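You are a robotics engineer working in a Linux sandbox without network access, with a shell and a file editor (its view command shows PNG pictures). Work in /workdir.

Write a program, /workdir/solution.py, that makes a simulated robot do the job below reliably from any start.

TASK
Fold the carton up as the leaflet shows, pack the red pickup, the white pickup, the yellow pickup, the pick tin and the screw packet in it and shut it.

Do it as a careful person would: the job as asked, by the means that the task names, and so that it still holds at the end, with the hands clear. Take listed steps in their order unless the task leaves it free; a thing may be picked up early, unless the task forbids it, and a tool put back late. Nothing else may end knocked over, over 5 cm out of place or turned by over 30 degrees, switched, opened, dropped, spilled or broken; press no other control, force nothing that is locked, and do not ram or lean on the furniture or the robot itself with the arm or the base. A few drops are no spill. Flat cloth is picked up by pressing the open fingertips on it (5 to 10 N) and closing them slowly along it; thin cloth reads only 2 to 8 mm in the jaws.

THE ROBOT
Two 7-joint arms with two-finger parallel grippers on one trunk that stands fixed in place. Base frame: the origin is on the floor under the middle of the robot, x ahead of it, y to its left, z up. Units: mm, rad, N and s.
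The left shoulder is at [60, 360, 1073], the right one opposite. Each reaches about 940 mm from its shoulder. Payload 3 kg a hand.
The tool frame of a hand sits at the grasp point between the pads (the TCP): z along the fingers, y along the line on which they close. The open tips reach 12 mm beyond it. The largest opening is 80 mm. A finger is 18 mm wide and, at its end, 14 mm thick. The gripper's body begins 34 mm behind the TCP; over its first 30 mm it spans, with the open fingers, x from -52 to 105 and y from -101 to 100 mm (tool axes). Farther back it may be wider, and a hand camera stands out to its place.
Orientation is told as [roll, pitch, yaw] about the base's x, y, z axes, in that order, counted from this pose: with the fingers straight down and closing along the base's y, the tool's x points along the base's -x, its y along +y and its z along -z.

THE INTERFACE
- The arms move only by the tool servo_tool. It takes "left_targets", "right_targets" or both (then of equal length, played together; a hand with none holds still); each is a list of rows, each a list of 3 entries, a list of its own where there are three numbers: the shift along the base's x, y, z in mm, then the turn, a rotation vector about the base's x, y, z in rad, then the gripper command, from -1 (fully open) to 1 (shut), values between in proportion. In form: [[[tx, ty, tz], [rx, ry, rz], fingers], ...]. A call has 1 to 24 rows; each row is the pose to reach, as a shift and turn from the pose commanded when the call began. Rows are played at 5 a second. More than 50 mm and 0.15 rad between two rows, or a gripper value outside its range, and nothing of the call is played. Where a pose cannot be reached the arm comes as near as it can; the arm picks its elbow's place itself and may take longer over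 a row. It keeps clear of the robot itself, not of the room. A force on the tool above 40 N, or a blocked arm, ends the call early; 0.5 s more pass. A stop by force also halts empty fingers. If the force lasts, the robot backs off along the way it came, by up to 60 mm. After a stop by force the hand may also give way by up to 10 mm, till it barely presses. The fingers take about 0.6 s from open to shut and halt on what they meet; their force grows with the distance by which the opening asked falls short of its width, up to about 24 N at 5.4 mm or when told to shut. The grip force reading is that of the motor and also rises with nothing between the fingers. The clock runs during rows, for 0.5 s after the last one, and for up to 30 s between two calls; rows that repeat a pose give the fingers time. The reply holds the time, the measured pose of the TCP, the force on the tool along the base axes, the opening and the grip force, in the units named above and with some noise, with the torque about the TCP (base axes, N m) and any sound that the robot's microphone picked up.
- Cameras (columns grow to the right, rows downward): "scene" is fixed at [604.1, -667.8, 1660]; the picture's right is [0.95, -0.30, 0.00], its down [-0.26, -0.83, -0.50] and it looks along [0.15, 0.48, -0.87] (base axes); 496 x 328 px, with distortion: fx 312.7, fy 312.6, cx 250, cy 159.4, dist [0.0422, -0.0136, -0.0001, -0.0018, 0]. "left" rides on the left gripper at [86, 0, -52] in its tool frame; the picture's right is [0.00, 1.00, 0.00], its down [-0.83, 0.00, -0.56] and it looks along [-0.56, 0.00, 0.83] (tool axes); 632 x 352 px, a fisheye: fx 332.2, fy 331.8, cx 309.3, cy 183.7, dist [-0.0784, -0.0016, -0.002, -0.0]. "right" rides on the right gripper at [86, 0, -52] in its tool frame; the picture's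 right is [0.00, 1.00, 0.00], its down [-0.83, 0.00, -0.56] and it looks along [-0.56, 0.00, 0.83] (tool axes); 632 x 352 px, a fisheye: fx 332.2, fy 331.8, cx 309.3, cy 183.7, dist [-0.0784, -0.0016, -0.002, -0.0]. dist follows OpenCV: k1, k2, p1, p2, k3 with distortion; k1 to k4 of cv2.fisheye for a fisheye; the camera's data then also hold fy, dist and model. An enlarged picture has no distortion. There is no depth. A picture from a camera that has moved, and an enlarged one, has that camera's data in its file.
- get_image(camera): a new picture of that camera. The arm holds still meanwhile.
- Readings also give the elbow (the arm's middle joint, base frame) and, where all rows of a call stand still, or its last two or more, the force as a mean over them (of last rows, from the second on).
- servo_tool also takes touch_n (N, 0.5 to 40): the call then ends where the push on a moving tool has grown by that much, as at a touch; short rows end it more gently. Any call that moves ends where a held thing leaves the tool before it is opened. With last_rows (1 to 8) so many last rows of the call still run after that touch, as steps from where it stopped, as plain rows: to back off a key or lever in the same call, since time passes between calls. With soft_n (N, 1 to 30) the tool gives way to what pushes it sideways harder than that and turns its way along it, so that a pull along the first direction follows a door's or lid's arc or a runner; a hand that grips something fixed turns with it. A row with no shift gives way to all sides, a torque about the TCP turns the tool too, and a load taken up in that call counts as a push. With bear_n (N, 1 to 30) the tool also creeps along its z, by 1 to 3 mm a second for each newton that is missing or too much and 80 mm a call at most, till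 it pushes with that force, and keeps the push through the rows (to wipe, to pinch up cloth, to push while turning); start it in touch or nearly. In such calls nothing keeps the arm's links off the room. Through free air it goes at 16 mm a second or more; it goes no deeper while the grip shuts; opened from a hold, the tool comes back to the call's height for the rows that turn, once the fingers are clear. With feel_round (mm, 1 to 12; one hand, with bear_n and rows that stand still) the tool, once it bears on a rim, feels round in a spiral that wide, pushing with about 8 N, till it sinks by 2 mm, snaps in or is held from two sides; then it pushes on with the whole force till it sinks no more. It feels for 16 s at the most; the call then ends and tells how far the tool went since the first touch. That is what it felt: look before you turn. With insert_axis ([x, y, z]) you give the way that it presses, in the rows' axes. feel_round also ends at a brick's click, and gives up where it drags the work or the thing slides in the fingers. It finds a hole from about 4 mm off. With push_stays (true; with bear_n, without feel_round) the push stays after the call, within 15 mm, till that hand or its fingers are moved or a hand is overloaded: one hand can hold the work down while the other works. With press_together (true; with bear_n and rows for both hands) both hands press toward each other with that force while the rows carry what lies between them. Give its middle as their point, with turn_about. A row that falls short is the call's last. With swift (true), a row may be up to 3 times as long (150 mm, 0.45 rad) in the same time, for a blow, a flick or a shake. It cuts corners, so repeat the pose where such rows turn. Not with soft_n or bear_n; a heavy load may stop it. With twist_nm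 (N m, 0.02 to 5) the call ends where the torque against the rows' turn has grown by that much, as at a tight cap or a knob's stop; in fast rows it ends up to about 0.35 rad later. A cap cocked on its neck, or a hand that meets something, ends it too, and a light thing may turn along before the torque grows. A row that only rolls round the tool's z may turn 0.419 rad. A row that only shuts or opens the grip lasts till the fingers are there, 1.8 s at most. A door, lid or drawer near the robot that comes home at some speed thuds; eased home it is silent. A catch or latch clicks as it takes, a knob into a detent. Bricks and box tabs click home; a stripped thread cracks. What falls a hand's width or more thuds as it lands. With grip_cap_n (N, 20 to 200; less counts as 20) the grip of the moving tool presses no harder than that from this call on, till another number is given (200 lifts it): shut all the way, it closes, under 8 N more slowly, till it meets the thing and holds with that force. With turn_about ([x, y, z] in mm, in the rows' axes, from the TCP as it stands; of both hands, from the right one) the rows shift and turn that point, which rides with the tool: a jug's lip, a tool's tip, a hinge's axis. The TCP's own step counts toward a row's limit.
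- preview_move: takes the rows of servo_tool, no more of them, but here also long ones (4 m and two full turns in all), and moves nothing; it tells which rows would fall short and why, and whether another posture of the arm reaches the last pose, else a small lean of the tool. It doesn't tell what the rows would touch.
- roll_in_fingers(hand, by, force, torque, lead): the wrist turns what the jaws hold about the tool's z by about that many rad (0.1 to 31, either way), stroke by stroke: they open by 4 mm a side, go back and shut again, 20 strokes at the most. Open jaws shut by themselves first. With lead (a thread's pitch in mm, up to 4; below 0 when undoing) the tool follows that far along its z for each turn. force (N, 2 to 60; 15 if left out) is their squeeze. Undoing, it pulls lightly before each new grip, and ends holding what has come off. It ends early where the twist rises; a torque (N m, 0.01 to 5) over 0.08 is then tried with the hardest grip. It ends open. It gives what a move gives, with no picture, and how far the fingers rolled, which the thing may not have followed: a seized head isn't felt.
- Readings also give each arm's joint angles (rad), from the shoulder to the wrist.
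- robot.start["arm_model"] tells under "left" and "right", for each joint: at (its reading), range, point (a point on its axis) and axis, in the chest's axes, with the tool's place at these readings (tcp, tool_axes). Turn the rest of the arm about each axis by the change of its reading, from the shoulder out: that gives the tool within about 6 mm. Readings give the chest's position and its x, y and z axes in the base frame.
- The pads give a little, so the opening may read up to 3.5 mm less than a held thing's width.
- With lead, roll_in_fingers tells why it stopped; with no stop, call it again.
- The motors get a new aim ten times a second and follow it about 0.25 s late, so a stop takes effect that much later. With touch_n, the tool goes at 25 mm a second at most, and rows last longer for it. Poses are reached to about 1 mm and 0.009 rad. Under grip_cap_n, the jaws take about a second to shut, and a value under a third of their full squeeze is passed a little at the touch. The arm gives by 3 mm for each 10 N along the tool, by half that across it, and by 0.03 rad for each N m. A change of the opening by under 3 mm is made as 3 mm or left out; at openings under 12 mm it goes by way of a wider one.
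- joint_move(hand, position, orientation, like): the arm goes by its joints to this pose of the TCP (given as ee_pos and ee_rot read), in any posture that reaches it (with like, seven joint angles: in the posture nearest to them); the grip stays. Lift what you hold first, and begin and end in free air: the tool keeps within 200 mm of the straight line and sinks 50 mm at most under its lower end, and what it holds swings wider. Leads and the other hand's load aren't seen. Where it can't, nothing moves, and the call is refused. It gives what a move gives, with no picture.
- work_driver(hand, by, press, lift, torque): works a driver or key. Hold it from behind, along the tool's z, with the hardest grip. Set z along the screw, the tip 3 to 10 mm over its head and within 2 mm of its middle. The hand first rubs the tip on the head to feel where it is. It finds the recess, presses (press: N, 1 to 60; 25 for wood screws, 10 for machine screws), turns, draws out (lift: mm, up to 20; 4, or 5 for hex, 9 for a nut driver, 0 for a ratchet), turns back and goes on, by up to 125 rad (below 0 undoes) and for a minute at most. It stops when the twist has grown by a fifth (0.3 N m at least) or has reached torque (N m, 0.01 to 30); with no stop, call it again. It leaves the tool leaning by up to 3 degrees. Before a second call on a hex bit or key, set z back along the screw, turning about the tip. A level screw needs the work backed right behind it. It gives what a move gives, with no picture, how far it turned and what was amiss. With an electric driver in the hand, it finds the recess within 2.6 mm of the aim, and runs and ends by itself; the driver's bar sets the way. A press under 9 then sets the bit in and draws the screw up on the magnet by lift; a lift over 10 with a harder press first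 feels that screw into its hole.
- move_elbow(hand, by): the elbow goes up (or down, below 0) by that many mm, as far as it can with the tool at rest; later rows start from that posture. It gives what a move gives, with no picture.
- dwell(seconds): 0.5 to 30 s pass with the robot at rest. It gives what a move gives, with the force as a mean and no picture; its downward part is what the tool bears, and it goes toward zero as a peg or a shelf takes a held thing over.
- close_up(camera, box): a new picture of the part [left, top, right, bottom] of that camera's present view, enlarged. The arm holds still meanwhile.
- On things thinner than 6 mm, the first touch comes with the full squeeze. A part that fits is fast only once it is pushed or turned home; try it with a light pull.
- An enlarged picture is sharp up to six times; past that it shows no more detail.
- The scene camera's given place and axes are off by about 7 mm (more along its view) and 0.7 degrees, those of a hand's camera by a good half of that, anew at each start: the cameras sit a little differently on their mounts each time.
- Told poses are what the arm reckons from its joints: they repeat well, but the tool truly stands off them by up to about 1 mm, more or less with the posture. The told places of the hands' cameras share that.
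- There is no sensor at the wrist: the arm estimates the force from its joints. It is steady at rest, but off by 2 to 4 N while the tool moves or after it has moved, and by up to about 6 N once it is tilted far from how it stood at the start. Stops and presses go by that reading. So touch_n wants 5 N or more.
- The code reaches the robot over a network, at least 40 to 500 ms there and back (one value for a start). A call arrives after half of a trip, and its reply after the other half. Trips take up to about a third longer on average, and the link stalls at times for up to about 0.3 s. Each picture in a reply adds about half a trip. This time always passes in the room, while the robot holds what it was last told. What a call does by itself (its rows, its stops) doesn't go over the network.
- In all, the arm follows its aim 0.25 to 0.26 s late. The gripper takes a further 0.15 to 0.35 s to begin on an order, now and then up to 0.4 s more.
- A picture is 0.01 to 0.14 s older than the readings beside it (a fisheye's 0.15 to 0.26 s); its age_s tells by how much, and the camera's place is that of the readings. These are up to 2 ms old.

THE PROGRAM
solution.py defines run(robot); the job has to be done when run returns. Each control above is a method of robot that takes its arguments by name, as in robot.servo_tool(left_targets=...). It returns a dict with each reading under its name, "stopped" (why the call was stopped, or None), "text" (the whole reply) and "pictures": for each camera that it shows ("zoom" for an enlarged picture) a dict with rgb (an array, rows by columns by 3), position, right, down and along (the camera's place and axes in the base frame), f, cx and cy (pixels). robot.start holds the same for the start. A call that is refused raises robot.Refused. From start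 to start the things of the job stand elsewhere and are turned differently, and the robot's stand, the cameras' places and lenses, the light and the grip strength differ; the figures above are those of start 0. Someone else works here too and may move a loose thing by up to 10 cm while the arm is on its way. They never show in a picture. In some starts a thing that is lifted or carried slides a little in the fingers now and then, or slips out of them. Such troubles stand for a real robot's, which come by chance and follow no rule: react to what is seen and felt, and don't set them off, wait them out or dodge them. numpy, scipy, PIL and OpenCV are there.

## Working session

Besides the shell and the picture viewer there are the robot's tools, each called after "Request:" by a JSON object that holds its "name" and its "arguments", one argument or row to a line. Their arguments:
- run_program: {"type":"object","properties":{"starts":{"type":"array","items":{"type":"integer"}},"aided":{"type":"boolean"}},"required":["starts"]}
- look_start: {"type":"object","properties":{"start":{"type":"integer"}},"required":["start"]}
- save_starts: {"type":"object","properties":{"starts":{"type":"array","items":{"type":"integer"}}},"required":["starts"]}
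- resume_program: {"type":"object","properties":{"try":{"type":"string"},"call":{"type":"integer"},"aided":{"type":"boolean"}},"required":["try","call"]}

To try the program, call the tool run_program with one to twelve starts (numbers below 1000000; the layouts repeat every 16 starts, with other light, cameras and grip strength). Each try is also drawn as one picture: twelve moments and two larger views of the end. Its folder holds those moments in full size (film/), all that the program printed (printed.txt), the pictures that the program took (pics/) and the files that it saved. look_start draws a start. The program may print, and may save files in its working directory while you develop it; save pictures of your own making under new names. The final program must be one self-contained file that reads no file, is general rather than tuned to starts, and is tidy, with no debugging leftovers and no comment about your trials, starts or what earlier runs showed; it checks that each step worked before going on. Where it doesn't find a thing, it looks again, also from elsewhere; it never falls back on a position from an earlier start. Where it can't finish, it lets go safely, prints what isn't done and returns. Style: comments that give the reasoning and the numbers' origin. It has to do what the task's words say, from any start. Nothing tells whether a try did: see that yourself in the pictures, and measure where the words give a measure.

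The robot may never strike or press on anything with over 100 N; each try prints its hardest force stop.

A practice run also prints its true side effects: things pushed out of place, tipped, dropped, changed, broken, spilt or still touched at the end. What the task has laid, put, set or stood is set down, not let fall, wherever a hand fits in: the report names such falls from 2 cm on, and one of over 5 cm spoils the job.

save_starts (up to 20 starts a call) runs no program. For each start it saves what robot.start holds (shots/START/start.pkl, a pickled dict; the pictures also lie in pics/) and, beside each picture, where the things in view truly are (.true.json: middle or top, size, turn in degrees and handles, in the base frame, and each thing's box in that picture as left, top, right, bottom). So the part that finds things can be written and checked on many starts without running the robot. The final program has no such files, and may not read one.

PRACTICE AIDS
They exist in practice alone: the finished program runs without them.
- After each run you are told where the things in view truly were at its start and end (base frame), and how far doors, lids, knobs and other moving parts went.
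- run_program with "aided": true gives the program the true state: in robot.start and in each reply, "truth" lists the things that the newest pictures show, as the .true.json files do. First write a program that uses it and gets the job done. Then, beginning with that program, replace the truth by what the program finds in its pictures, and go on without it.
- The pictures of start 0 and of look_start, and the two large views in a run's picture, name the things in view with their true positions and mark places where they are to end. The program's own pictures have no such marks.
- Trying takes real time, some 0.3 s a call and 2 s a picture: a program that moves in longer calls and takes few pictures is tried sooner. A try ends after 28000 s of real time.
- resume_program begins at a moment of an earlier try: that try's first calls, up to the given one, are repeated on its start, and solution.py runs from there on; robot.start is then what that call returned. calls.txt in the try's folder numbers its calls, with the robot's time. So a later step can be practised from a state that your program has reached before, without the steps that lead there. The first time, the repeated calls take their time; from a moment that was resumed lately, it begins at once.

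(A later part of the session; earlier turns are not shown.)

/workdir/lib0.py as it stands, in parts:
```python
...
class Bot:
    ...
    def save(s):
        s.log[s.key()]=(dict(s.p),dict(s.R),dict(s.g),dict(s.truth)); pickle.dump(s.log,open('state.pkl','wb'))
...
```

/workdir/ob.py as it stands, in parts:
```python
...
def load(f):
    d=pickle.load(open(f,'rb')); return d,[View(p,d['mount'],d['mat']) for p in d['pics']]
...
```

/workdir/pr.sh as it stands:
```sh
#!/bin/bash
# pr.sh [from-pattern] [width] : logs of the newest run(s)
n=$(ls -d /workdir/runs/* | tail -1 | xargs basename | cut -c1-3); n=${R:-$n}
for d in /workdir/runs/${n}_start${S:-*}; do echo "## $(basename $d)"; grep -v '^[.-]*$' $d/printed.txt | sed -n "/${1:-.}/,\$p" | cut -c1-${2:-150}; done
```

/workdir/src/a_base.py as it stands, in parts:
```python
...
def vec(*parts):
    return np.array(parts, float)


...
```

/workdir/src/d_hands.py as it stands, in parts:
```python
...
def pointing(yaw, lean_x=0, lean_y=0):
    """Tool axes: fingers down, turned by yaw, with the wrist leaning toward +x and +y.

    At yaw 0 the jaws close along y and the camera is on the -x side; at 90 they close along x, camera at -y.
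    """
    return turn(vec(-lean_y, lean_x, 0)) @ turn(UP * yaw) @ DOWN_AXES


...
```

Request:
{"name": "run_program", "arguments": {
  "starts": [0,3,6,10],
  "aided": true
}}

```text
start 0: the program crashed; ended at 656 s after 276 calls; force stops 0; side effects: px box front is still touched; px box inner is still touched; picture: runs/076_start0/film.png
truly, at the start (base frame, mm): carton middle [710.0, -218.0, 741.0], turned -169.0 degrees; red pickup middle [886.0, 119.0, 758.0], turned -84.0 degrees; carton inside top [711.0, -220.0, 743.0], turned -169.0 degrees; white pickup middle [829.0, 109.0, 758.0], turned -93.0 degrees; yellow pickup middle [771.0, 100.0, 758.0], turned -86.0 degrees; pick tin middle [696.0, 144.0, 757.0], turned -78.0 degrees; screw packet middle [698.0, 64.0, 757.0], turned -94.0 degrees; carton right side middle [601.0, -239.0, 741.0], turned to 0.0 degrees (shut 90.0, open 0.0); carton right front ear middle [580.0, -128.0, 741.0], turned to -0.0 degrees (shut 90.0, open 0.0); carton right back ear middle [622.0, -348.0, 741.0], turned to 0.0 degrees (shut 90.0, open 0.0); grey t-shirt middle [715.0, 356.0, 781.0], its own corners (two of the hem, then the upper outer ends) [[579.0, 400.0, 742.0], [715.0, 374.0, 741.0], [629.0, 279.0, 743.0], [645.0, 434.0, 741.0]], the middle of its top edge [854.0, 347.0, 749.0], 13% lying open; carton front wall middle [690.0, -109.0, 741.0], turned to -0.0 degrees (shut 90.0, open 0.0); carton wall top middle [685.0, -82.0, 741.0], turned to -0.0 degrees (shut 90.0, open 0.0); carton back wall middle [731.0, -328.0, 741.0], turned to -0.0 degrees (shut 90.0, open 0.0); carton right lid wing middle [652.0, -454.0, 741.0], turned to 0.0 degrees (shut 90.0, open 0.0); carton inner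 wall middle [680.0, -55.0, 741.0], turned to -0.0 degrees (shut 90.0, open 0.0)
truly, at the end (base frame, mm): carton middle [630.0, -130.0, 741.0], turned 180.0 degrees; red pickup middle [886.0, 119.0, 758.0], turned -84.0 degrees; carton inside top [630.0, -132.0, 743.0], turned 180.0 degrees; white pickup middle [829.0, 109.0, 758.0], turned -93.0 degrees; yellow pickup middle [771.0, 100.0, 758.0], turned -86.0 degrees; pick tin middle [696.0, 144.0, 757.0], turned -78.0 degrees; screw packet middle [698.0, 64.0, 757.0], turned -94.0 degrees; carton wall top middle [630.0, -47.0, 791.0], turned to 88.1 degrees (shut 90.0, open 0.0); carton inner wall middle [630.0, -50.0, 767.0], turned to 92.5 degrees (shut 90.0, open 0.0); carton front wall middle [630.0, -44.0, 766.0], turned to 89.8 degrees (shut 90.0, open 0.0); carton left lid wing middle [720.0, -350.0, 766.0], turned to 58.3 degrees (shut 90.0, open 0.0); carton lid flap middle [627.0, -449.0, 756.0], turned to 0.8 degrees (shut 90.0, open 0.0); carton lid middle [628.0, -347.0, 750.0], turned to -1.6 degrees (shut 90.0, open 0.0); carton right side middle [544.0, -130.0, 766.0], turned to 91.2 degrees (shut 90.0, open 0.0); carton left side middle [716.0, -131.0, 766.0], turned to 91.2 degrees (shut 90.0, open 0.0); carton right lid wing middle [549.0, -349.0, 769.0], turned to 98.7 degrees (shut 90.0, open 0.0)
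truly, parts that move: carton right side turns from 90 (shut) to 0 (open) degrees: 0 at the start, 0 to 142.7 on the way, 91.2 at the end; carton right front ear turns from 90 (shut) to 0 (open) degrees: -0 at the start, -11.9 to 118.3 on the way, 89.6 at the end; carton right back ear turns from 90 (shut) to 0 (open) degrees: 0 at the start, -12 to 164.5 on the way, 94.1 at the end; carton front wall turns from 90 (shut) to 0 (open) degrees: -0 at the start, -3.7 to 93.9 on the way, 89.8 at the end; carton wall top turns from 90 (shut) to 0 (open) degrees: -0 at the start, -0.6 to 98.4 on the way, 88.1 at the end; carton back wall turns from 90 (shut) to 0 (open) degrees: -0 at the start, -1.9 to 0.2 on the way, 0 at the end; carton right lid wing turns from 90 (shut) to 0 (open) degrees: 0 at the start, 0 to 170.7 on the way, 98.7 at the end; carton inner wall turns from 90 (shut) to 0 (open) degrees: -0 at the start, -0 to 109.5 on the way, 92.5 at the end
grip e[-0 1 1] F[2 -0 -0] w3 BA42 LI-0 Wf-1 d 1 -1 0
   turned e[-0 1 1] F[3 -1 -1] w3 BA38 LI-3 Wf109 d 0 -1 -1
  see239 r q0.77 629 -130 -22.2 err -1.0 1.2 -0.2 BA36/38 Wf59/58
  see243 r q0.88 630 -130 19.3 err 0.2 0.1 0.3 BA35/55 Wn1/-0
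   grip e[-1 1 0] F[2 1 1] w3 BA55 LI-3 Wn1 d -0 -0 -0
   turned e[-1 0 0] F[0 1 -0] w3 BA36 LI-1 Wn109 d -0 -0 -0
  see253 r q0.87 630 -130 19.3 err 0.4 0.3 0.3 BA35/36 Wn59/58
== fold_wings call 253 t604
  see257 r q0.89 630 -130 19.3 err -0.3 1.0 0.3 BA35/36 Wn59/58
   pinned e[-0 1 6] F[-5 1 13] w78 BA2 LI-2 Wn58 d 0 -1 -0
   90 e[1 0 6] F[-0 -3 13] w79 BA0 LI-0 Wn94 d 0 -1 -0
   120 e[2 -0 6] F[-0 -1 11] w80 BA0 LI-0 Wn124 d 0 -1 -0
   150 e[2 0 6] F[3 -3 12] w80 BA0 LI-0 Wn154 d 0 -1 -0
   170 e[1 -0 7] F[0 -2 12] w80 BA0 LI-0 Wn171 d 0 -1 -0
  see271 r q0.92 630 -131 19.4 err -0.1 0.2 0.4 BA1/1 Wn100/99
  see275 r q0.85 629 -131 -0.2 err -1.3 -0.9 -0.2 BA3/1 Wf57/58
Traceback (most recent call last):
  File "solution.py", line 1355, in run
    j=dev(Try)(robot); j.stages("survey lay_blank calibrate_left board fold_sides fold_ears stand_sides fold_front fold_back start_wings fold_wings fold_flap end")
                       ~~~~~~~~^^^^^^^^^^^^^^^^^^^^^^^^^^^^^^^^^^^^^^^^^^^^^^^^^^^^^^^^^^^^^^^^^^^^^^^^^^^^^^^^^^^^^^^^^^^^^^^^^^^^^^^^^^^^^^^^^^^^^^^^^^^^^^^^^^^^
  File "solution.py", line 1348, in stages
    try: getattr(s,n)()
         ~~~~~~~~~~~~^^
  File "solution.py", line 1248, in fold_wings
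    self.achieve('folding a wing in', lambda: self.lid_part_stands(('wing', s), 89, yaw, -20 * s, 40),
    ~~~~~~~~~~~~^^^^^^^^^^^^^^^^^^^^^^^^^^^^^^^^^^^^^^^^^^^^^^^^^^^^^^^^^^^^^^^^^^^^^^^^^^^^^^^^^^^^^^
  File "solution.py", line 658, in achieve
    act(attempt)
    ~~~^^^^^^^^^
  File "solution.py", line 1249, in <lambda>
    lambda _: self.press_wing(s))
              ~~~~~~~~~~~~~~~^^^
  File "solution.py", line 1211, in press_wing
    to(*pose(now, push=16, gap=4), mm=2))
        ~~~~^^^^^^^^^^^^^^^^^^^^^
  File "solution.py", line 1200, in pose
    y = unit(vec(s * x, math.sqrt(span ** 2 - x ** 2 - z ** 2), z)) * -s
                        ~~~~~~~~~^^^^^^^^^^^^^^^^^^^^^^^^^^^^^
ValueError: math domain error

start 3: the program ran to its end; ended at 178 s after 91 calls; force stops 0; side effects: none; picture: runs/076_start3/film.png
truly, at the start (base frame, mm): carton middle [742.0, -175.0, 741.0], turned 173.0 degrees; red pickup middle [619.0, 231.0, 758.0], turned 77.0 degrees; carton inside top [742.0, -176.0, 743.0], turned 173.0 degrees; white pickup middle [677.0, 221.0, 758.0], turned 68.0 degrees; yellow pickup middle [734.0, 211.0, 758.0], turned 75.0 degrees; pick tin middle [791.0, 145.0, 757.0], turned 83.0 degrees; screw packet middle [815.0, 222.0, 757.0], turned 67.0 degrees; carton right side middle [632.0, -160.0, 741.0], turned to 0.0 degrees (shut 90.0, open 0.0); carton right back ear middle [618.0, -270.0, 741.0], turned to 0.0 degrees (shut 90.0, open 0.0); carton right front ear middle [646.0, -49.0, 741.0], turned to -0.0 degrees (shut 90.0, open 0.0); carton right lid wing middle [614.0, -380.0, 741.0], turned to 0.0 degrees (shut 90.0, open 0.0); carton back wall middle [728.0, -285.0, 741.0], turned to -0.0 degrees (shut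 90.0, open 0.0); packing board middle [722.0, 209.0, 744.0], turned 73.0 degrees; carton front wall middle [756.0, -64.0, 741.0], turned to -0.0 degrees (shut 90.0, open 0.0); grey t-shirt middle [715.0, 456.0, 781.0], its own corners (two of the hem, then the upper outer ends) [[579.0, 500.0, 742.0], [715.0, 474.0, 741.0], [629.0, 379.0, 743.0], [645.0, 535.0, 741.0]], the middle of its top edge [854.0, 447.0, 749.0], 13% lying open; carton lid middle [715.0, -390.0, 741.0], turned to 0.0 degrees (shut 90.0, open 0.0)
truly, at the end (base frame, mm): carton middle [613.0, -161.0, 742.0], turned -175.0 degrees; red pickup middle [619.0, 231.0, 758.0], turned 77.0 degrees; carton inside top [613.0, -163.0, 743.0], turned -175.0 degrees; white pickup middle [677.0, 221.0, 758.0], turned 68.0 degrees; yellow pickup middle [734.0, 211.0, 758.0], turned 75.0 degrees; pick tin middle [791.0, 145.0, 757.0], turned 83.0 degrees; screw packet middle [815.0, 222.0, 757.0], turned 67.0 degrees; carton right side middle [509.0, -170.0, 759.0], turned to 45.1 degrees (shut 90.0, open 0.0); carton right front ear middle [499.0, -58.0, 759.0], turned to 0.0 degrees (shut 90.0, open 0.0); carton right back ear middle [519.0, -281.0, 759.0], turned to 0.0 degrees (shut 90.0, open 0.0); carton front wall middle [603.0, -50.0, 742.0], turned to -0.3 degrees (shut 90.0, open 0.0); carton wall top middle [600.0, -22.0, 742.0], turned to 1.2 degrees (shut 90.0, open 0.0); carton inner wall middle [598.0, 5.0, 743.0], turned to 1.2 degrees (shut 90.0, open 0.0); carton back wall middle [623.0, -272.0, 742.0], turned to 0.1 degrees (shut 90.0, open 0.0); carton left side middle [703.0, -153.0, 766.0], turned to 81.5 degrees (shut 90.0, open 0.0); carton left front ear middle [695.0, -41.0,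 766.0], turned to -4.6 degrees (shut 90.0, open 0.0)
truly, parts that move: carton right side turns from 90 (shut) to 0 (open) degrees: 0 at the start, 0 to 85 on the way, 45.1 at the end; carton right back ear turns from 90 (shut) to 0 (open) degrees: 0 at the start, 0 to 0 on the way, 0 at the end; carton right front ear turns from 90 (shut) to 0 (open) degrees: -0 at the start, -0 to -0 on the way, 0 at the end; carton right lid wing turns from 90 (shut) to 0 (open) degrees: 0 at the start, 0 to 0 on the way, 0 at the end; carton back wall turns from 90 (shut) to 0 (open) degrees: -0 at the start, -2.2 to 0.1 on the way, 0.1 at the end; carton front wall turns from 90 (shut) to 0 (open) degrees: -0 at the start, -6 to 0.1 on the way, -0.3 at the end; carton lid turns from 90 (shut) to 0 (open) degrees: 0 at the start, 0 to 0 on the way, -0 at the end; carton wall top turns from 90 (shut) to 0 (open) degrees: -0 at the start, -0.6 to 2.8 on the way, 1.2 at the end
1.11] R[-0.48 0.75 1.11 2.07 2.37 -0.58 -3.62]
TROUBLE folding a side up (a pose was out of reach)
----------------------------------------------------------------------------------------------------------------------------------------------------------------------------------------------------------------------------------------------------------------------------------------------------------------------------------------------------------------------------------------------------------------------------------------------------------------------------------------------------------------------------------------------------------------------------------------------------------------------------------------------------------------------------------------------------------------------------------------------------------------------------------------------------------------------------------------------------------------------------------------------------------------------------------------------------------------------------------------------------------------------------------------------------------------------------------------------------------------------------------------------------------------------------------------------------------------------------------------------------------------------------------------------------------------------------------------------------------------------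--------------------------------------------------------------------------------------------------------------------------------------------------------------------------------------------------------------------------------------------------------------------------------------------------------------------------------------------------------------------------------------------------------------------------------------------------------------------------------------------------------------------------------------------------------------------------------------------------------------------------------------------------------------------------------------------------------------------------------------------------------------------------------------------------------------------------------------------------------------------------------------------------------------------------------------------------------------------------------------------------------------------------------------------------------------------------------------------------------------------------

start 6: the program ran to its end; ended at 824 s after 315 calls; force stops 0; side effects: px box front is still touched; px box inner is still touched; picture: runs/076_start6/film.png
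truly, at the start (base frame, mm): carton middle [697.0, -191.0, 741.0], turned -150.0 degrees; red pickup middle [822.0, 212.0, 758.0], turned -70.0 degrees; carton inside top [697.0, -192.0, 743.0], turned -150.0 degrees; white pickup middle [769.0, 189.0, 758.0], turned -79.0 degrees; yellow pickup middle [715.0, 165.0, 758.0], turned -72.0 degrees; pick tin middle [631.0, 190.0, 757.0], turned -64.0 degrees; screw packet middle [653.0, 113.0, 757.0], turned -80.0 degrees; carton right side middle [601.0, -247.0, 741.0], turned to 0.0 degrees (shut 90.0, open 0.0); carton right back ear middle [657.0, -342.0, 741.0], turned to 0.0 degrees (shut 90.0, open 0.0); carton back wall middle [753.0, -287.0, 741.0], turned to -0.0 degrees (shut 90.0, open 0.0); carton right front ear middle [544.0, -150.0, 741.0], turned to -0.0 degrees (shut 90.0, open 0.0); carton right lid wing middle [721.0, -432.0, 741.0], turned to 0.0 degrees (shut 90.0, open 0.0); carton front wall middle [640.0, -95.0, 741.0], turned to -0.0 degrees (shut 90.0, open 0.0); carton lid middle [806.0, -378.0, 741.0], turned to 0.0 degrees (shut 90.0, open 0.0); carton wall top middle [626.0, -71.0, 741.0], turned to -0.0 degrees (shut 90.0, open 0.0); carton left side middle [792.0, -134.0, 741.0], turned to 0.0 degrees (shut 90.0, open 0.0)
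truly, at the end (base frame, mm): carton middle [630.0, -131.0, 742.0], turned -180.0 degrees; carton inside top [630.0, -133.0, 743.0], turned -180.0 degrees; pick tin middle [631.0, 190.0, 757.0], turned -64.0 degrees; screw packet middle [653.0, 113.0, 757.0], turned -80.0 degrees; carton wall top middle [629.0, -48.0, 791.0], turned to 85.8 degrees (shut 90.0, open 0.0); carton inner wall middle [629.0, -51.0, 767.0], turned to 94.7 degrees (shut 90.0, open 0.0); carton front wall middle [629.0, -44.0, 767.0], turned to 89.6 degrees (shut 90.0, open 0.0); carton right side middle [544.0, -132.0, 766.0], turned to 90.8 degrees (shut 90.0, open 0.0); carton left side middle [716.0, -130.0, 766.0], turned to 91.0 degrees (shut 90.0, open 0.0); carton lid flap middle [632.0, -389.0, 885.0], turned to 55.9 degrees (shut 90.0, open 0.0); carton left back ear middle [689.0, -211.0, 765.0], turned to 94.8 degrees (shut 90.0, open 0.0); carton right back ear middle [572.0, -213.0, 766.0], turned to 93.4 degrees (shut 90.0, open 0.0); carton right lid wing middle [552.0, -316.0, 835.0], turned to 98.7 degrees (shut 90.0, open 0.0); carton back wall middle [631.0, -237.0, 756.0], turned to 36.0 degrees (shut 90.0, open 0.0); carton lid middle [631.0, -324.0, 818.0], turned to -0.4 degrees (shut 90.0, open 0.0); carton left lid wing middle [710.0, -315.0, 835.0], turned to 99.2 degrees (shut 90.0, open 0.0)
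truly, parts that move: carton right side turns from 90 (shut) to 0 (open) degrees: 0 at the start, 0 to 143 on the way, 90.8 at the end; carton right back ear turns from 90 (shut) to 0 (open) degrees: 0 at the start, -12.5 to 162.3 on the way, 93.4 at the end; carton back wall turns from 90 (shut) to 0 (open) degrees: -0 at the start, -1.8 to 36 on the way, 36 at the end; carton right front ear turns from 90 (shut) to 0 (open) degrees: -0 at the start, -12.3 to 121.9 on the way, 89.6 at the end; carton right lid wing turns from 90 (shut) to 0 (open) degrees: 0 at the start, 0 to 170.2 on the way, 98.7 at the end; carton front wall turns from 90 (shut) to 0 (open) degrees: -0 at the start, -5 to 94.2 on the way, 89.6 at the end; carton lid turns from 90 (shut) to 0 (open) degrees: 0 at the start, -2.5 to 13.6 on the way, -0.4 at the end; carton wall top turns from 90 (shut) to 0 (open) degrees: -0 at the start, -0.6 to 98.6 on the way, 85.8 at the end
L104 d 2 1 -1
  see315 r q0.74 628 -132 0.9 err -1.8 -0.9 0.9 BA36/24 FL55/56
== end call 315 t823
---------------------------------------------------------------------------------------------------------------------------------------------------------------------------------------------------------------------------------------------------------------------------------------------------------------------------------------------------------------------------------------------------------------------------------------------------------------------------------------------------------------------------------------------------------------------------------------------------------------------------------------------------------------------------------------------------------------------------------------------------------------------------------------------------------------------------------------------------------------------------------------------------------------------------------------------------------------------------------------------------------------------------------------------------------------------------------------------------------------------------------------------------------------------------------------------------------------------------------------------------------------------------------------------------------------------------------------------------------------------------------------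---------------------------------------------------------------------------------------------------------------------------------------------------------------------------------------------------------------------------------------------------------------------------------------------------------------------------------------------------------------------------------------------------------------------------------------------------------------------------------------------------------------------------------------------------------------------------------------------------------------------------------------------------------------------------------------------------------------------------------------------------------------------------------------------------------------------------------------------------------------------------------------------------------------------------------------------------------------------------------------------------------------------------------------------------------------------------------------------------------

start 10: the program ran to its end; ended at 745 s after 318 calls; force stops 0; side effects: px box front is still touched; px box inner is still touched; picture: runs/076_start10/film.png
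truly, at the start (base frame, mm): carton middle [724.0, -227.0, 741.0], turned 170.0 degrees; red pickup middle [694.0, 89.0, 758.0], turned 105.0 degrees; carton inside top [724.0, -229.0, 743.0], turned 170.0 degrees; white pickup middle [749.0, 108.0, 758.0], turned 96.0 degrees; yellow pickup middle [805.0, 126.0, 758.0], turned 103.0 degrees; pick tin middle [886.0, 95.0, 757.0], turned 111.0 degrees; screw packet middle [871.0, 173.0, 757.0], turned 95.0 degrees; grey t-shirt middle [715.0, 356.0, 781.0], its own corners (two of the hem, then the upper outer ends) [[579.0, 400.0, 742.0], [715.0, 374.0, 741.0], [629.0, 279.0, 743.0], [645.0, 434.0, 741.0]], the middle of its top edge [854.0, 347.0, 749.0], 13% lying open; carton right side middle [615.0, -207.0, 741.0], turned to 0.0 degrees (shut 90.0, open 0.0); carton right front ear middle [635.0, -97.0, 741.0], turned to -0.0 degrees (shut 90.0, open 0.0); carton right back ear middle [595.0, -316.0, 741.0], turned to 0.0 degrees (shut 90.0, open 0.0); carton front wall middle [744.0, -118.0, 741.0], turned to -0.0 degrees (shut 90.0, open 0.0); carton wall top middle [749.0, -91.0, 741.0], turned to -0.0 degrees (shut 90.0, open 0.0); packing board middle [795.0, 118.0, 744.0], turned 101.0 degrees; carton back wall middle [704.0, -337.0, 741.0], turned to -0.0 degrees (shut 90.0, open 0.0); carton inner wall middle [754.0, -64.0, 741.0], turned to 0.0 degrees (shut 90.0, open 0.0)
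truly, at the end (base frame, mm): carton middle [629.0, -131.0, 742.0], turned 180.0 degrees; red pickup middle [694.0, 89.0, 758.0], turned 105.0 degrees; carton inside top [629.0, -132.0, 743.0], turned 180.0 degrees; white pickup middle [749.0, 108.0, 758.0], turned 96.0 degrees; yellow pickup middle [805.0, 126.0, 758.0], turned 103.0 degrees; pick tin middle [886.0, 95.0, 757.0], turned 111.0 degrees; screw packet middle [871.0, 173.0, 757.0], turned 95.0 degrees; carton wall top middle [629.0, -48.0, 791.0], turned to 88.0 degrees (shut 90.0, open 0.0); carton inner wall middle [629.0, -51.0, 767.0], turned to 92.5 degrees (shut 90.0, open 0.0); carton front wall middle [629.0, -44.0, 766.0], turned to 89.9 degrees (shut 90.0, open 0.0); carton left side middle [715.0, -131.0, 766.0], turned to 91.1 degrees (shut 90.0, open 0.0); carton right side middle [543.0, -131.0, 766.0], turned to 91.1 degrees (shut 90.0, open 0.0); carton lid flap middle [629.0, -390.0, 884.0], turned to 55.8 degrees (shut 90.0, open 0.0); carton right back ear middle [570.0, -211.0, 765.0], turned to 95.5 degrees (shut 90.0, open 0.0); carton left back ear middle [688.0, -212.0, 765.0], turned to 94.1 degrees (shut 90.0, open 0.0); carton back wall middle [629.0, -237.0, 756.0], turned to 35.9 degrees (shut 90.0, open 0.0)
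truly, parts that move: carton right side turns from 90 (shut) to 0 (open) degrees: 0 at the start, 0 to 142.5 on the way, 91.1 at the end; carton right front ear turns from 90 (shut) to 0 (open) degrees: -0 at the start, -11.2 to 117.3 on the way, 89.6 at the end; carton right back ear turns from 90 (shut) to 0 (open) degrees: 0 at the start, -11.4 to 164.8 on the way, 95.5 at the end; carton front wall turns from 90 (shut) to 0 (open) degrees: -0 at the start, -4.4 to 93.9 on the way, 89.9 at the end; carton wall top turns from 90 (shut) to 0 (open) degrees: -0 at the start, -0.5 to 98.6 on the way, 88 at the end; carton back wall turns from 90 (shut) to 0 (open) degrees: -0 at the start, -1.9 to 35.9 on the way, 35.9 at the end; carton inner wall turns from 90 (shut) to 0 (open) degrees: 0 at the start, 0 to 107.7 on the way, 92.5 at the end; carton left side turns from 90 (shut) to 0 (open) degrees: 0 at the start, -0.1 to 143.8 on the way, 91.1 at the end
 FL104 d 0 0 0
  see318 r q0.70 629 -130 0.1 err -0.2 0.9 0.1 BA35/24 FL58/56
== end call 318 t745
------------------------------------------------------------------------------------------------------------------------------------------------------------------------------------------------------------------------------------------------------------------------------------------------------------------------------------------------------------------------------------------------------------------------------------------------------------------------------------------------------------------------------------------------------------------------------------------------------------------------------------------------------------------------------------------------------------------------------------------------------------------------------------------------------------------------------------------------------------------------------------------------------------------------------------------------------------------------------------------------------------------------------------------------------------------------------------------------------------------------------------------------------------------------------------------------------------------------------------------------------------------------------------------------------------------------------------------------------------------------------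------------------------------------------------------------------------------------------------------------------------------------------------------------------------------------------------------------------------------------------------------------------------------------------------------------------------------------------------------------------------------------------------------------------------------------------------------------------------------------------------------------------------------------------------------------------------------------------------------------------------------------------------------------------------------------------------------------------------------------------------------------------------------------------------------------------------------------------------------------------------------------------------------------------------------------------------------------------------------------------------------------------------------------------------------------------------------------------------------------------
```

```bash
cd /workdir; ./pr.sh | grep "##\|==\|STOP\|NOTE\|TROUB\|near\|wound\|Error" | cut -c1-130
```

```text
## 076_start0
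== survey call 0 t0
== lay_blank call 17 t36
== calibrate_left call 35 t75
== board call 45 t94
== fold_sides call 54 t106
== fold_ears call 89 t199
== stand_sides call 133 t307
== fold_front call 144 t336
   STOP stopped in row 3 (left hand): the held thing left the tool; the commanded pose is now the measured one
   NOTE heard: click, click
== fold_back call 186 t433
   wound 219 ['right'] L[0.83 0.83 -0.22 1.66 0.14 0.56 0.58] R[-1.05 0.76 1.25 2.07 0.11 0.71 -1.59]
   wound 221 [] L[0.83 0.83 -0.22 1.66 0.14 0.56 0.58] R[-1.21 0.96 1.00 1.89 -0.04 0.92 -1.88]
== start_wings call 226 t529
== fold_wings call 253 t604
ValueError: math domain error
## 076_start10
== survey call 0 t0
== lay_blank call 17 t34
== calibrate_left call 35 t72
== board call 45 t90
== fold_sides call 54 t102
   wound 84 ['right'] L[0.37 0.85 0.29 1.75 -0.06 0.43 -0.97] R[1.68 0.91 -1.20 2.44 1.65 1.05 -2.28]
== fold_ears call 89 t193
   wound 113 [] L[0.42 0.61 0.27 1.72 -0.12 0.78 -0.84] R[1.05 1.07 -1.07 2.09 1.51 1.13 -2.51]
== stand_sides call 133 t300
   wound 134 ['right'] L[0.41 0.61 0.28 1.71 -0.13 0.78 -0.84] R[1.18 0.94 -1.29 2.15 1.33 1.22 -2.42]
   wound 143 [] L[0.37 0.85 0.29 1.75 -0.05 0.43 -0.97] R[0.96 1.19 -1.06 1.61 1.45 1.24 -2.14]
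== fold_front call 144 t328
   NOTE left hand short: row 3 (row 3: the arm would meet the other arm; short by 9.0 mm and 0.035 rad) L[0.21 0.66 0.50 1.74 -0.2
   wound 147 ['right'] L[0.21 0.66 0.50 1.74 -0.29 0.75 -0.74] R[1.00 1.07 -1.18 1.65 1.35 1.34 -2.11]
   wound 152 [] L[0.24 0.65 0.49 1.71 -0.30 0.80 -0.72] R[-0.96 1.11 1.05 2.08 -1.41 0.70 -0.62]
   wound 173 ['right'] L[0.56 0.89 0.28 1.52 -0.42 0.52 -0.52] R[-1.31 0.96 1.33 2.23 -1.17 0.80 -0.85]
   NOTE heard: click, click
== fold_back call 187 t432
   wound 198 [] L[0.67 0.81 -0.05 1.66 -0.08 0.56 0.70] R[-0.97 1.13 1.08 2.24 -1.27 0.65 -0.58]
   wound 199 ['right'] L[0.67 0.81 -0.05 1.66 -0.08 0.56 0.70] R[-1.22 1.06 1.24 2.34 -1.13 0.74 -0.74]
   wound 207 [] L[0.67 0.82 -0.05 1.66 -0.08 0.56 0.70] R[-0.71 1.30 1.08 1.68 -1.05 0.85 -0.88]
   wound 208 ['right'] L[0.67 0.82 -0.05 1.66 -0.08 0.56 0.70] R[-0.87 1.23 1.18 1.75 -1.00 0.94 -0.95]
== start_wings call 227 t525
   wound 232 [] L[0.55 0.89 0.07 1.52 -0.13 0.60 0.30] R[-1.21 1.13 1.06 1.68 -0.00 1.23 -0.10]
   wound 234 ['right'] L[0.55 0.89 0.07 1.53 -0.13 0.59 0.30] R[-1.38 0.91 1.16 2.33 -0.93 0.33 -1.04]
   wound 247 [] L[0.80 0.78 -0.15 1.72 -0.02 0.57 1.06] R[-0.73 0.68 0.69 1.82 0.01 1.15 1.42]
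   wound 249 ['right'] L[0.81 0.78 -0.15 1.72 -0.02 0.57 1.07] R[-1.29 0.60 1.10 2.16 0.12 0.81 0.46]
== fold_wings call 254 t597
   wound 259 [] L[0.81 0.78 -0.15 1.72 -0.02 0.57 1.07] R[-0.56 0.67 0.92 1.87 -1.14 1.48 -0.78]
   wound 270 ['right'] L[0.81 0.78 -0.15 1.72 -0.02 0.57 1.07] R[-0.74 0.68 1.14 1.72 -1.01 1.29 -1.22]
   wound 277 [] L[0.68 0.81 -0.05 1.66 -0.08 0.56 0.70] R[-0.96 0.83 0.91 1.99 -1.33 0.67 -0.87]
   wound 287 ['right'] L[0.68 0.81 -0.05 1.66 -0.08 0.56 0.70] R[-1.04 0.38 1.31 2.06 -0.76 1.21 -0.93]
== fold_flap call 289 t676
   wound 310 [] L[0.68 0.81 -0.06 1.66 -0.07 0.55 0.70] R[-1.26 0.87 1.06 1.84 0.08 1.08 -0.33]
== end call 318 t745
## 076_start3
== survey call 0 t0
== lay_blank call 17 t31
== calibrate_left call 31 t58
== board call 41 t76
== fold_sides call 50 t86
   NOTE right hand short: row 8 (row 8: joint 6, 7 at its end (1 is at the shoulder); short by 6.0 mm and 0.017 rad) L[0.26 0.80 0
   wound 81 ['right'] L[0.26 0.80 0.33 1.88 -0.07 0.38 -1.03] R[-0.31 0.90 0.95 1.94 2.33 -0.57 -3.64]
   NOTE right hand short: row 6 (row 6: joint 6, 7 at its end (1 is at the shoulder); short by 13.0 mm and 0.0 rad) L[0.26 0.80 0.
   NOTE right hand short: row 1 (row 1: joint 6, 7 at its end (1 is at the shoulder); short by 12.0 mm and 0.0 rad) L[0.23 0.62 0.
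   NOTE right hand short: row 6 (row 6: joint 6, 7 at its end (1 is at the shoulder); short by 13.0 mm and 0.017 rad) L[0.23 0.62 
   NOTE right hand short: row 1 (row 1: joint 6, 7 at its end (1 is at the shoulder); short by 13.0 mm and 0.017 rad) L[0.16 0.43 
   NOTE right hand short: row 6 (row 6: joint 6, 7 at its end (1 is at the shoulder); short by 13.0 mm and 0.017 rad) L[0.16 0.43 
   NOTE right hand short: row 2 (row 2: joint 6, 7 at its end (1 is at the shoulder); short by 42.0 mm and 0.035 rad) L[0.11 0.28 
   NOTE right hand short: row 6 (row 6: joint 6, 7 at its end (1 is at the shoulder); short by 13.0 mm and 0.017 rad) L[0.11 0.28 
TROUBLE folding a side up (a pose was out of reach)
## 076_start6
== survey call 0 t0
== lay_blank call 17 t37
== calibrate_left call 36 t81
== board call 46 t103
== fold_sides call 55 t117
   wound 87 ['right'] L[0.35 0.85 0.31 1.76 -0.10 0.43 -0.93] R[1.70 0.58 -1.25 2.50 1.37 0.83 -2.20]
== fold_ears call 90 t220
   wound 94 [] L[0.35 0.85 0.31 1.76 -0.10 0.43 -0.93] R[1.38 0.82 -1.07 2.53 1.41 0.71 -2.46]
   wound 97 ['right'] L[0.35 0.85 0.31 1.76 -0.10 0.43 -0.93] R[1.39 0.81 -1.23 2.41 1.19 0.83 -2.32]
   wound 104 [] L[0.35 0.85 0.31 1.76 -0.10 0.43 -0.93] R[0.85 1.18 -0.99 1.64 1.15 1.02 -2.14]
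   wound 108 ['right'] L[0.35 0.85 0.31 1.76 -0.10 0.43 -0.93] R[1.19 0.71 -1.24 2.17 1.12 1.09 -2.31]
   wound 113 [] L[0.43 0.61 0.27 1.72 -0.13 0.78 -0.81] R[0.97 0.89 -0.99 2.12 1.34 1.00 -2.48]
== stand_sides call 134 t340
   wound 135 ['right'] L[0.42 0.61 0.28 1.72 -0.13 0.78 -0.81] R[1.09 0.76 -1.16 2.17 1.18 1.06 -2.39]
   wound 142 [] L[0.36 0.85 0.30 1.76 -0.09 0.43 -0.92] R[1.46 0.66 -1.07 2.49 1.49 0.84 -2.42]
== fold_front call 145 t371
   wound 148 ['right'] L[0.10 0.71 0.67 1.71 -0.48 0.84 -0.60] R[1.31 0.78 -1.19 2.19 1.29 0.84 -2.29]
   wound 150 [] L[0.10 0.71 0.67 1.71 -0.48 0.84 -0.60] R[-0.87 0.98 0.94 2.09 -1.28 0.56 -0.67]
   wound 171 ['right'] L[0.46 0.93 0.41 1.49 -0.61 0.57 -0.40] R[-1.27 0.81 1.25 2.25 -1.02 0.68 -0.94]
   NOTE heard: click, click
== fold_back call 184 t474
   wound 195 [] L[0.53 0.82 0.11 1.65 -0.28 0.58 0.83] R[-0.88 0.99 0.99 2.25 -1.10 0.53 -0.69]
   wound 196 ['right'] L[0.53 0.82 0.10 1.65 -0.28 0.58 0.83] R[-1.15 0.91 1.17 2.34 -0.96 0.64 -0.86]
   wound 203 [] L[0.53 0.82 0.10 1.65 -0.28 0.58 0.83] R[-0.80 1.16 1.06 1.72 -0.85 0.87 -1.06]
   wound 206 ['right'] L[0.53 0.82 0.10 1.65 -0.28 0.58 0.83] R[-0.99 0.92 1.23 2.07 -0.83 0.84 -0.90]
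== start_wings call 224 t579
   wound 229 [] L[0.43 0.90 0.20 1.52 -0.32 0.62 0.42] R[-1.15 1.08 1.00 1.65 0.06 1.26 -0.15]
   wound 231 ['right'] L[0.43 0.90 0.20 1.52 -0.32 0.61 0.42] R[-1.34 0.86 1.14 2.33 -0.81 0.30 -1.14]
   wound 244 [] L[0.67 0.78 -0.01 1.72 -0.21 0.58 1.19] R[-0.65 0.65 0.61 1.80 0.07 1.15 1.38]
   wound 248 ['right'] L[0.67 0.78 -0.00 1.72 -0.21 0.58 1.19] R[-1.00 0.44 1.23 2.00 -0.77 1.11 -1.08]
== fold_wings call 251 t657
   wound 253 [] L[0.67 0.78 -0.01 1.72 -0.21 0.58 1.19] R[-0.70 0.63 1.08 1.72 -0.96 1.26 -1.24]
   wound 267 ['right'] L[0.65 0.78 0.02 1.72 -0.23 0.59 1.20] R[-0.72 0.65 1.11 1.73 -0.98 1.27 -1.24]
   wound 274 [] L[0.53 0.82 0.10 1.65 -0.29 0.58 0.84] R[-0.92 0.81 0.86 1.98 -1.28 0.62 -0.94]
   wound 284 ['right'] L[0.53 0.82 0.10 1.66 -0.28 0.58 0.83] R[-1.00 0.32 1.25 2.07 -0.70 1.17 -0.97]
== fold_flap call 286 t745
   wound 291 [] L[0.53 0.82 0.10 1.65 -0.28 0.58 0.83] R[-1.30 1.29 1.06 1.66 -0.40 1.08 -1.82]
   wound 293 ['right'] L[0.21 0.82 0.38 1.84 -0.13 0.24 0.59] R[-1.31 1.21 1.15 1.85 -0.39 0.98 -1.69]
   wound 307 [] L[0.55 0.82 0.09 1.65 -0.27 0.58 0.83] R[-1.21 0.87 1.02 1.79 0.14 1.13 -0.38]
== end call 315 t823
```

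```bash
cd /workdir; cat > /tmp/q.py <<'E'
import sys,glob; sys.path.insert(0,'/workdir')
import numpy as np,kin
exec(''.join(open(f).read() for f in sorted(glob.glob('/workdir/src/[a-d]_*.py'))))
print(kin.KR.rng.round(2).T)
for yc in(-160,-218,-250,-285):
    o=[]
    for x,y,z,ang in((445,45,745,(90,-11,-18)),(445,45,840,(90,-11,-18)),(445,45,745,(90,-11,0)),(445,45,745,(90,0,-18)),(480,0,790,(90,0,-18)),(490,-130,780,(90,0,0))):
        q,e=kin.KR.ik(vec(x,yc+y,z),pointing(*ang)); o.append('%.2f,%.2f'%(q[4],q[5]))
    print(yc,*o,sep='   ')
for yc in(-218,-295):
    o=[]
    for x,y,z,ang in((445,-20,745,(-90,-11,18)),(445,-20,840,(-90,-11,18)),(560,-20,790,(-90,0,18))):
        q,e=kin.KL.ik(vec(x,yc+y,z),pointing(*ang)); o.append('%.2f,%.2f,%.2f e%.0f'%(q[3],q[4],q[5],e))
    print('L',yc,*o,sep='   ')
E
python /tmp/q.py; S=3 ./pr.sh fold_sides 220 | sed -n '3,8p'; S=6 ./pr.sh fold_front | sed -n '3,26p' | grep -v wound; S=10 ./pr.sh fold_front | grep "curl\|press\|rock\|shut"
```

```text
[[-2.86 -1.73 -2.86  0.1  -2.86 -0.58 -3.65]
 [ 2.86  1.73  2.86  3.04  2.86  3.12  2.08]]
-160   -0.46,-0.35   1.37,0.10   -1.30,0.13   1.32,0.21   0.98,0.29   -0.15,0.22
-218   2.07,0.14   1.42,0.14   -1.52,0.09   1.34,0.24   0.97,0.32   -0.14,0.22
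-250   2.04,0.17   1.41,0.17   -1.64,0.08   1.33,0.25   0.95,0.34   -0.14,0.22
-285   1.98,0.20   1.39,0.20   -1.76,0.06   1.30,0.26   0.91,0.36   -0.15,0.22
L   -218   1.73,-0.37,0.15 e0   1.83,-0.19,0.26 e0   1.32,0.22,0.59 e0
L   -295   1.40,-0.27,0.32 e0   1.51,-0.19,0.41 e0   0.76,0.14,0.84 e0
  see55 r q0.71 592 -168 -0.5 err -0.3 -2.1 -0.5 Sf3/-0
  see61 r q0.76 589 -169 -0.9 err -1.5 -2.7 0.1 Sf25/25
  see68 r q0.94 588 -166 -0.7 err -1.5 -0.5 0.3 Sf24/25
  see75 r q0.88 588 -168 -1.0 err -1.2 -2.2 0.0 Sf84/82
  see78 r q0.86 588 -168 -0.9 err -1.2 -2.3 0.1 Sn-0/0 Sf84/82
   NOTE right hand short: row 8 (row 8: joint 6, 7 at its end (1 is at the shoulder); short by 6.0 mm and 0.017 rad) L[0.26 0.80 0.33 1.88 -0.07 0.38 -1.03] R[-0.31 0.90 0.95 1.94 2.33 -0.57 -3.64]
  see154 l q0.75 594 -220 0.9 err 0.2 -2.3 -0.1 FR1/-0 TO-3/-0 IN-2/0 Sn83/83 Sf84/82
  see161 l q0.72 594 -220 0.3 err -0.9 -2.3 -0.7 FR24/26 TO3/1 IN1/1 Sn81/80 Sf80/79
   curl e[-0 1 -1] F[-1 4 -1] w40 FR94 TO13 IN10 Sn80 Sf77 FEn110 FEf109 d -0 2 1
   77 e[-0 -2 3] F[0 2 5] w40 FR94 TO29 IN13 Sn80 Sf76 FEn109 FEf106 d -0 2 1
   66 e[-0 -3 4] F[1 -0 7] w40 FR92 TO46 IN13 Sn80 Sf78 FEn101 FEf102 d -0 2 1
   57 e[-0 -2 4] F[0 -1 6] w40 FR86 TO66 IN14 Sn80 Sf82 FEn98 FEf99 d -0 2 1
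   49 e[-0 -3 7] F[0 -0 10] w40 FR85 TO76 IN13 Sn80 Sf85 FEn97 FEf98 d -0 2 1
   pivot e[1 -1 1] F[1 0 2] w40 FR89 TO81 IN9 Sn88 Sf88 FEn96 FEf96 d -0 0 1
   43 e[0 -0 1] F[1 -1 5] w40 FR90 TO94 IN11 Sn90 Sf90 FEn94 FEf94 d -0 0 1
   35 e[1 -1 3] F[1 2 8] w40 FR91 TO98 IN18 Sn91 Sf91 FEn93 FEf93 d -0 0 1
   28 e[1 -1 4] F[-1 2 9] w33 FR91 TO99 IN29 Sn91 Sf91 FEn92 FEf92 d -0 2 1
   22 e[0 -1 1] F[1 -1 5] w27 FR90 TO98 IN49 Sn91 Sf91 FEn90 FEf90 d -1 0 -0
   14 e[0 -1 2] F[1 0 6] w28 FR90 TO98 IN53 Sn91 Sf91 FEn90 FEf90 d -1 1 1
   shut e[1 -1 3] F[-0 2 7] w9 FR90 TO72 IN108 Sn88 Sf88 FEn90 FEf90 d -0 -2 1
   press e[1 -2 13] F[-6 8 25] w9 FR90 TO72 IN108 Sn88 Sf88 FEn90 FEf90 d 1 -2 1
   NOTE heard: click, click
   press more e[1 -3 13] F[-5 3 23] w13 FR90 TO89 IN90 Sn89 Sf89 FEn90 FEf90 d 1 -2 1
  see184 l q0.91 594 -223 1.0 err 0.2 -1.7 0.0 FR79/89 TO96/89 IN93/90
== fold_back call 184 t474
  see187 l q0.77 594 -222 0.9 err -0.1 -1.3 -0.1 BA0/0
  see193 r q0.74 630 -130 0.6 err -0.1 0.6 0.6 BEn75/77
   curl e[-0 0 -1] F[1 3 1] w40 FR94 TO11 IN9 Sn79 Sf77 FEn106 FEf106 d 0 -1 0
   shut e[1 -3 5] F[0 1 9] w16 FR90 TO77 IN90 Sn89 Sf89 FEn90 FEf90 d -1 1 0
   rock -7 e[1 -2 4] F[-3 1 8] w9 FR90 TO73 IN108 Sn88 Sf88 FEn90 FEf90 d -2 -2 -1
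   press e[1 -2 14] F[-9 8 26] w9 FR90 TO72 IN108 Sn88 Sf88 FEn90 FEf90 d -1 -2 0
   press more e[1 -4 12] F[-6 3 23] w13 FR90 TO88 IN91 Sn89 Sf89 FEn90 FEf90 d -1 -2 0
```

```bash
cd /workdir && python - <<'E'
import pickle,glob,numpy as np
from PIL import Image
ims=[]
for s,k in((0,0),(3,1),(10,0),(6,2)):
    f=sorted(glob.glob(f'runs/076_start{s}/it*.pkl'))[k]; ims.append(pickle.load(open(f,'rb'))['pic']['rgb'])
Image.fromarray(np.vstack([np.hstack(ims[:2]),np.hstack(ims[2:])])).save('v/a.png')
E
```

```text
(no output)
```

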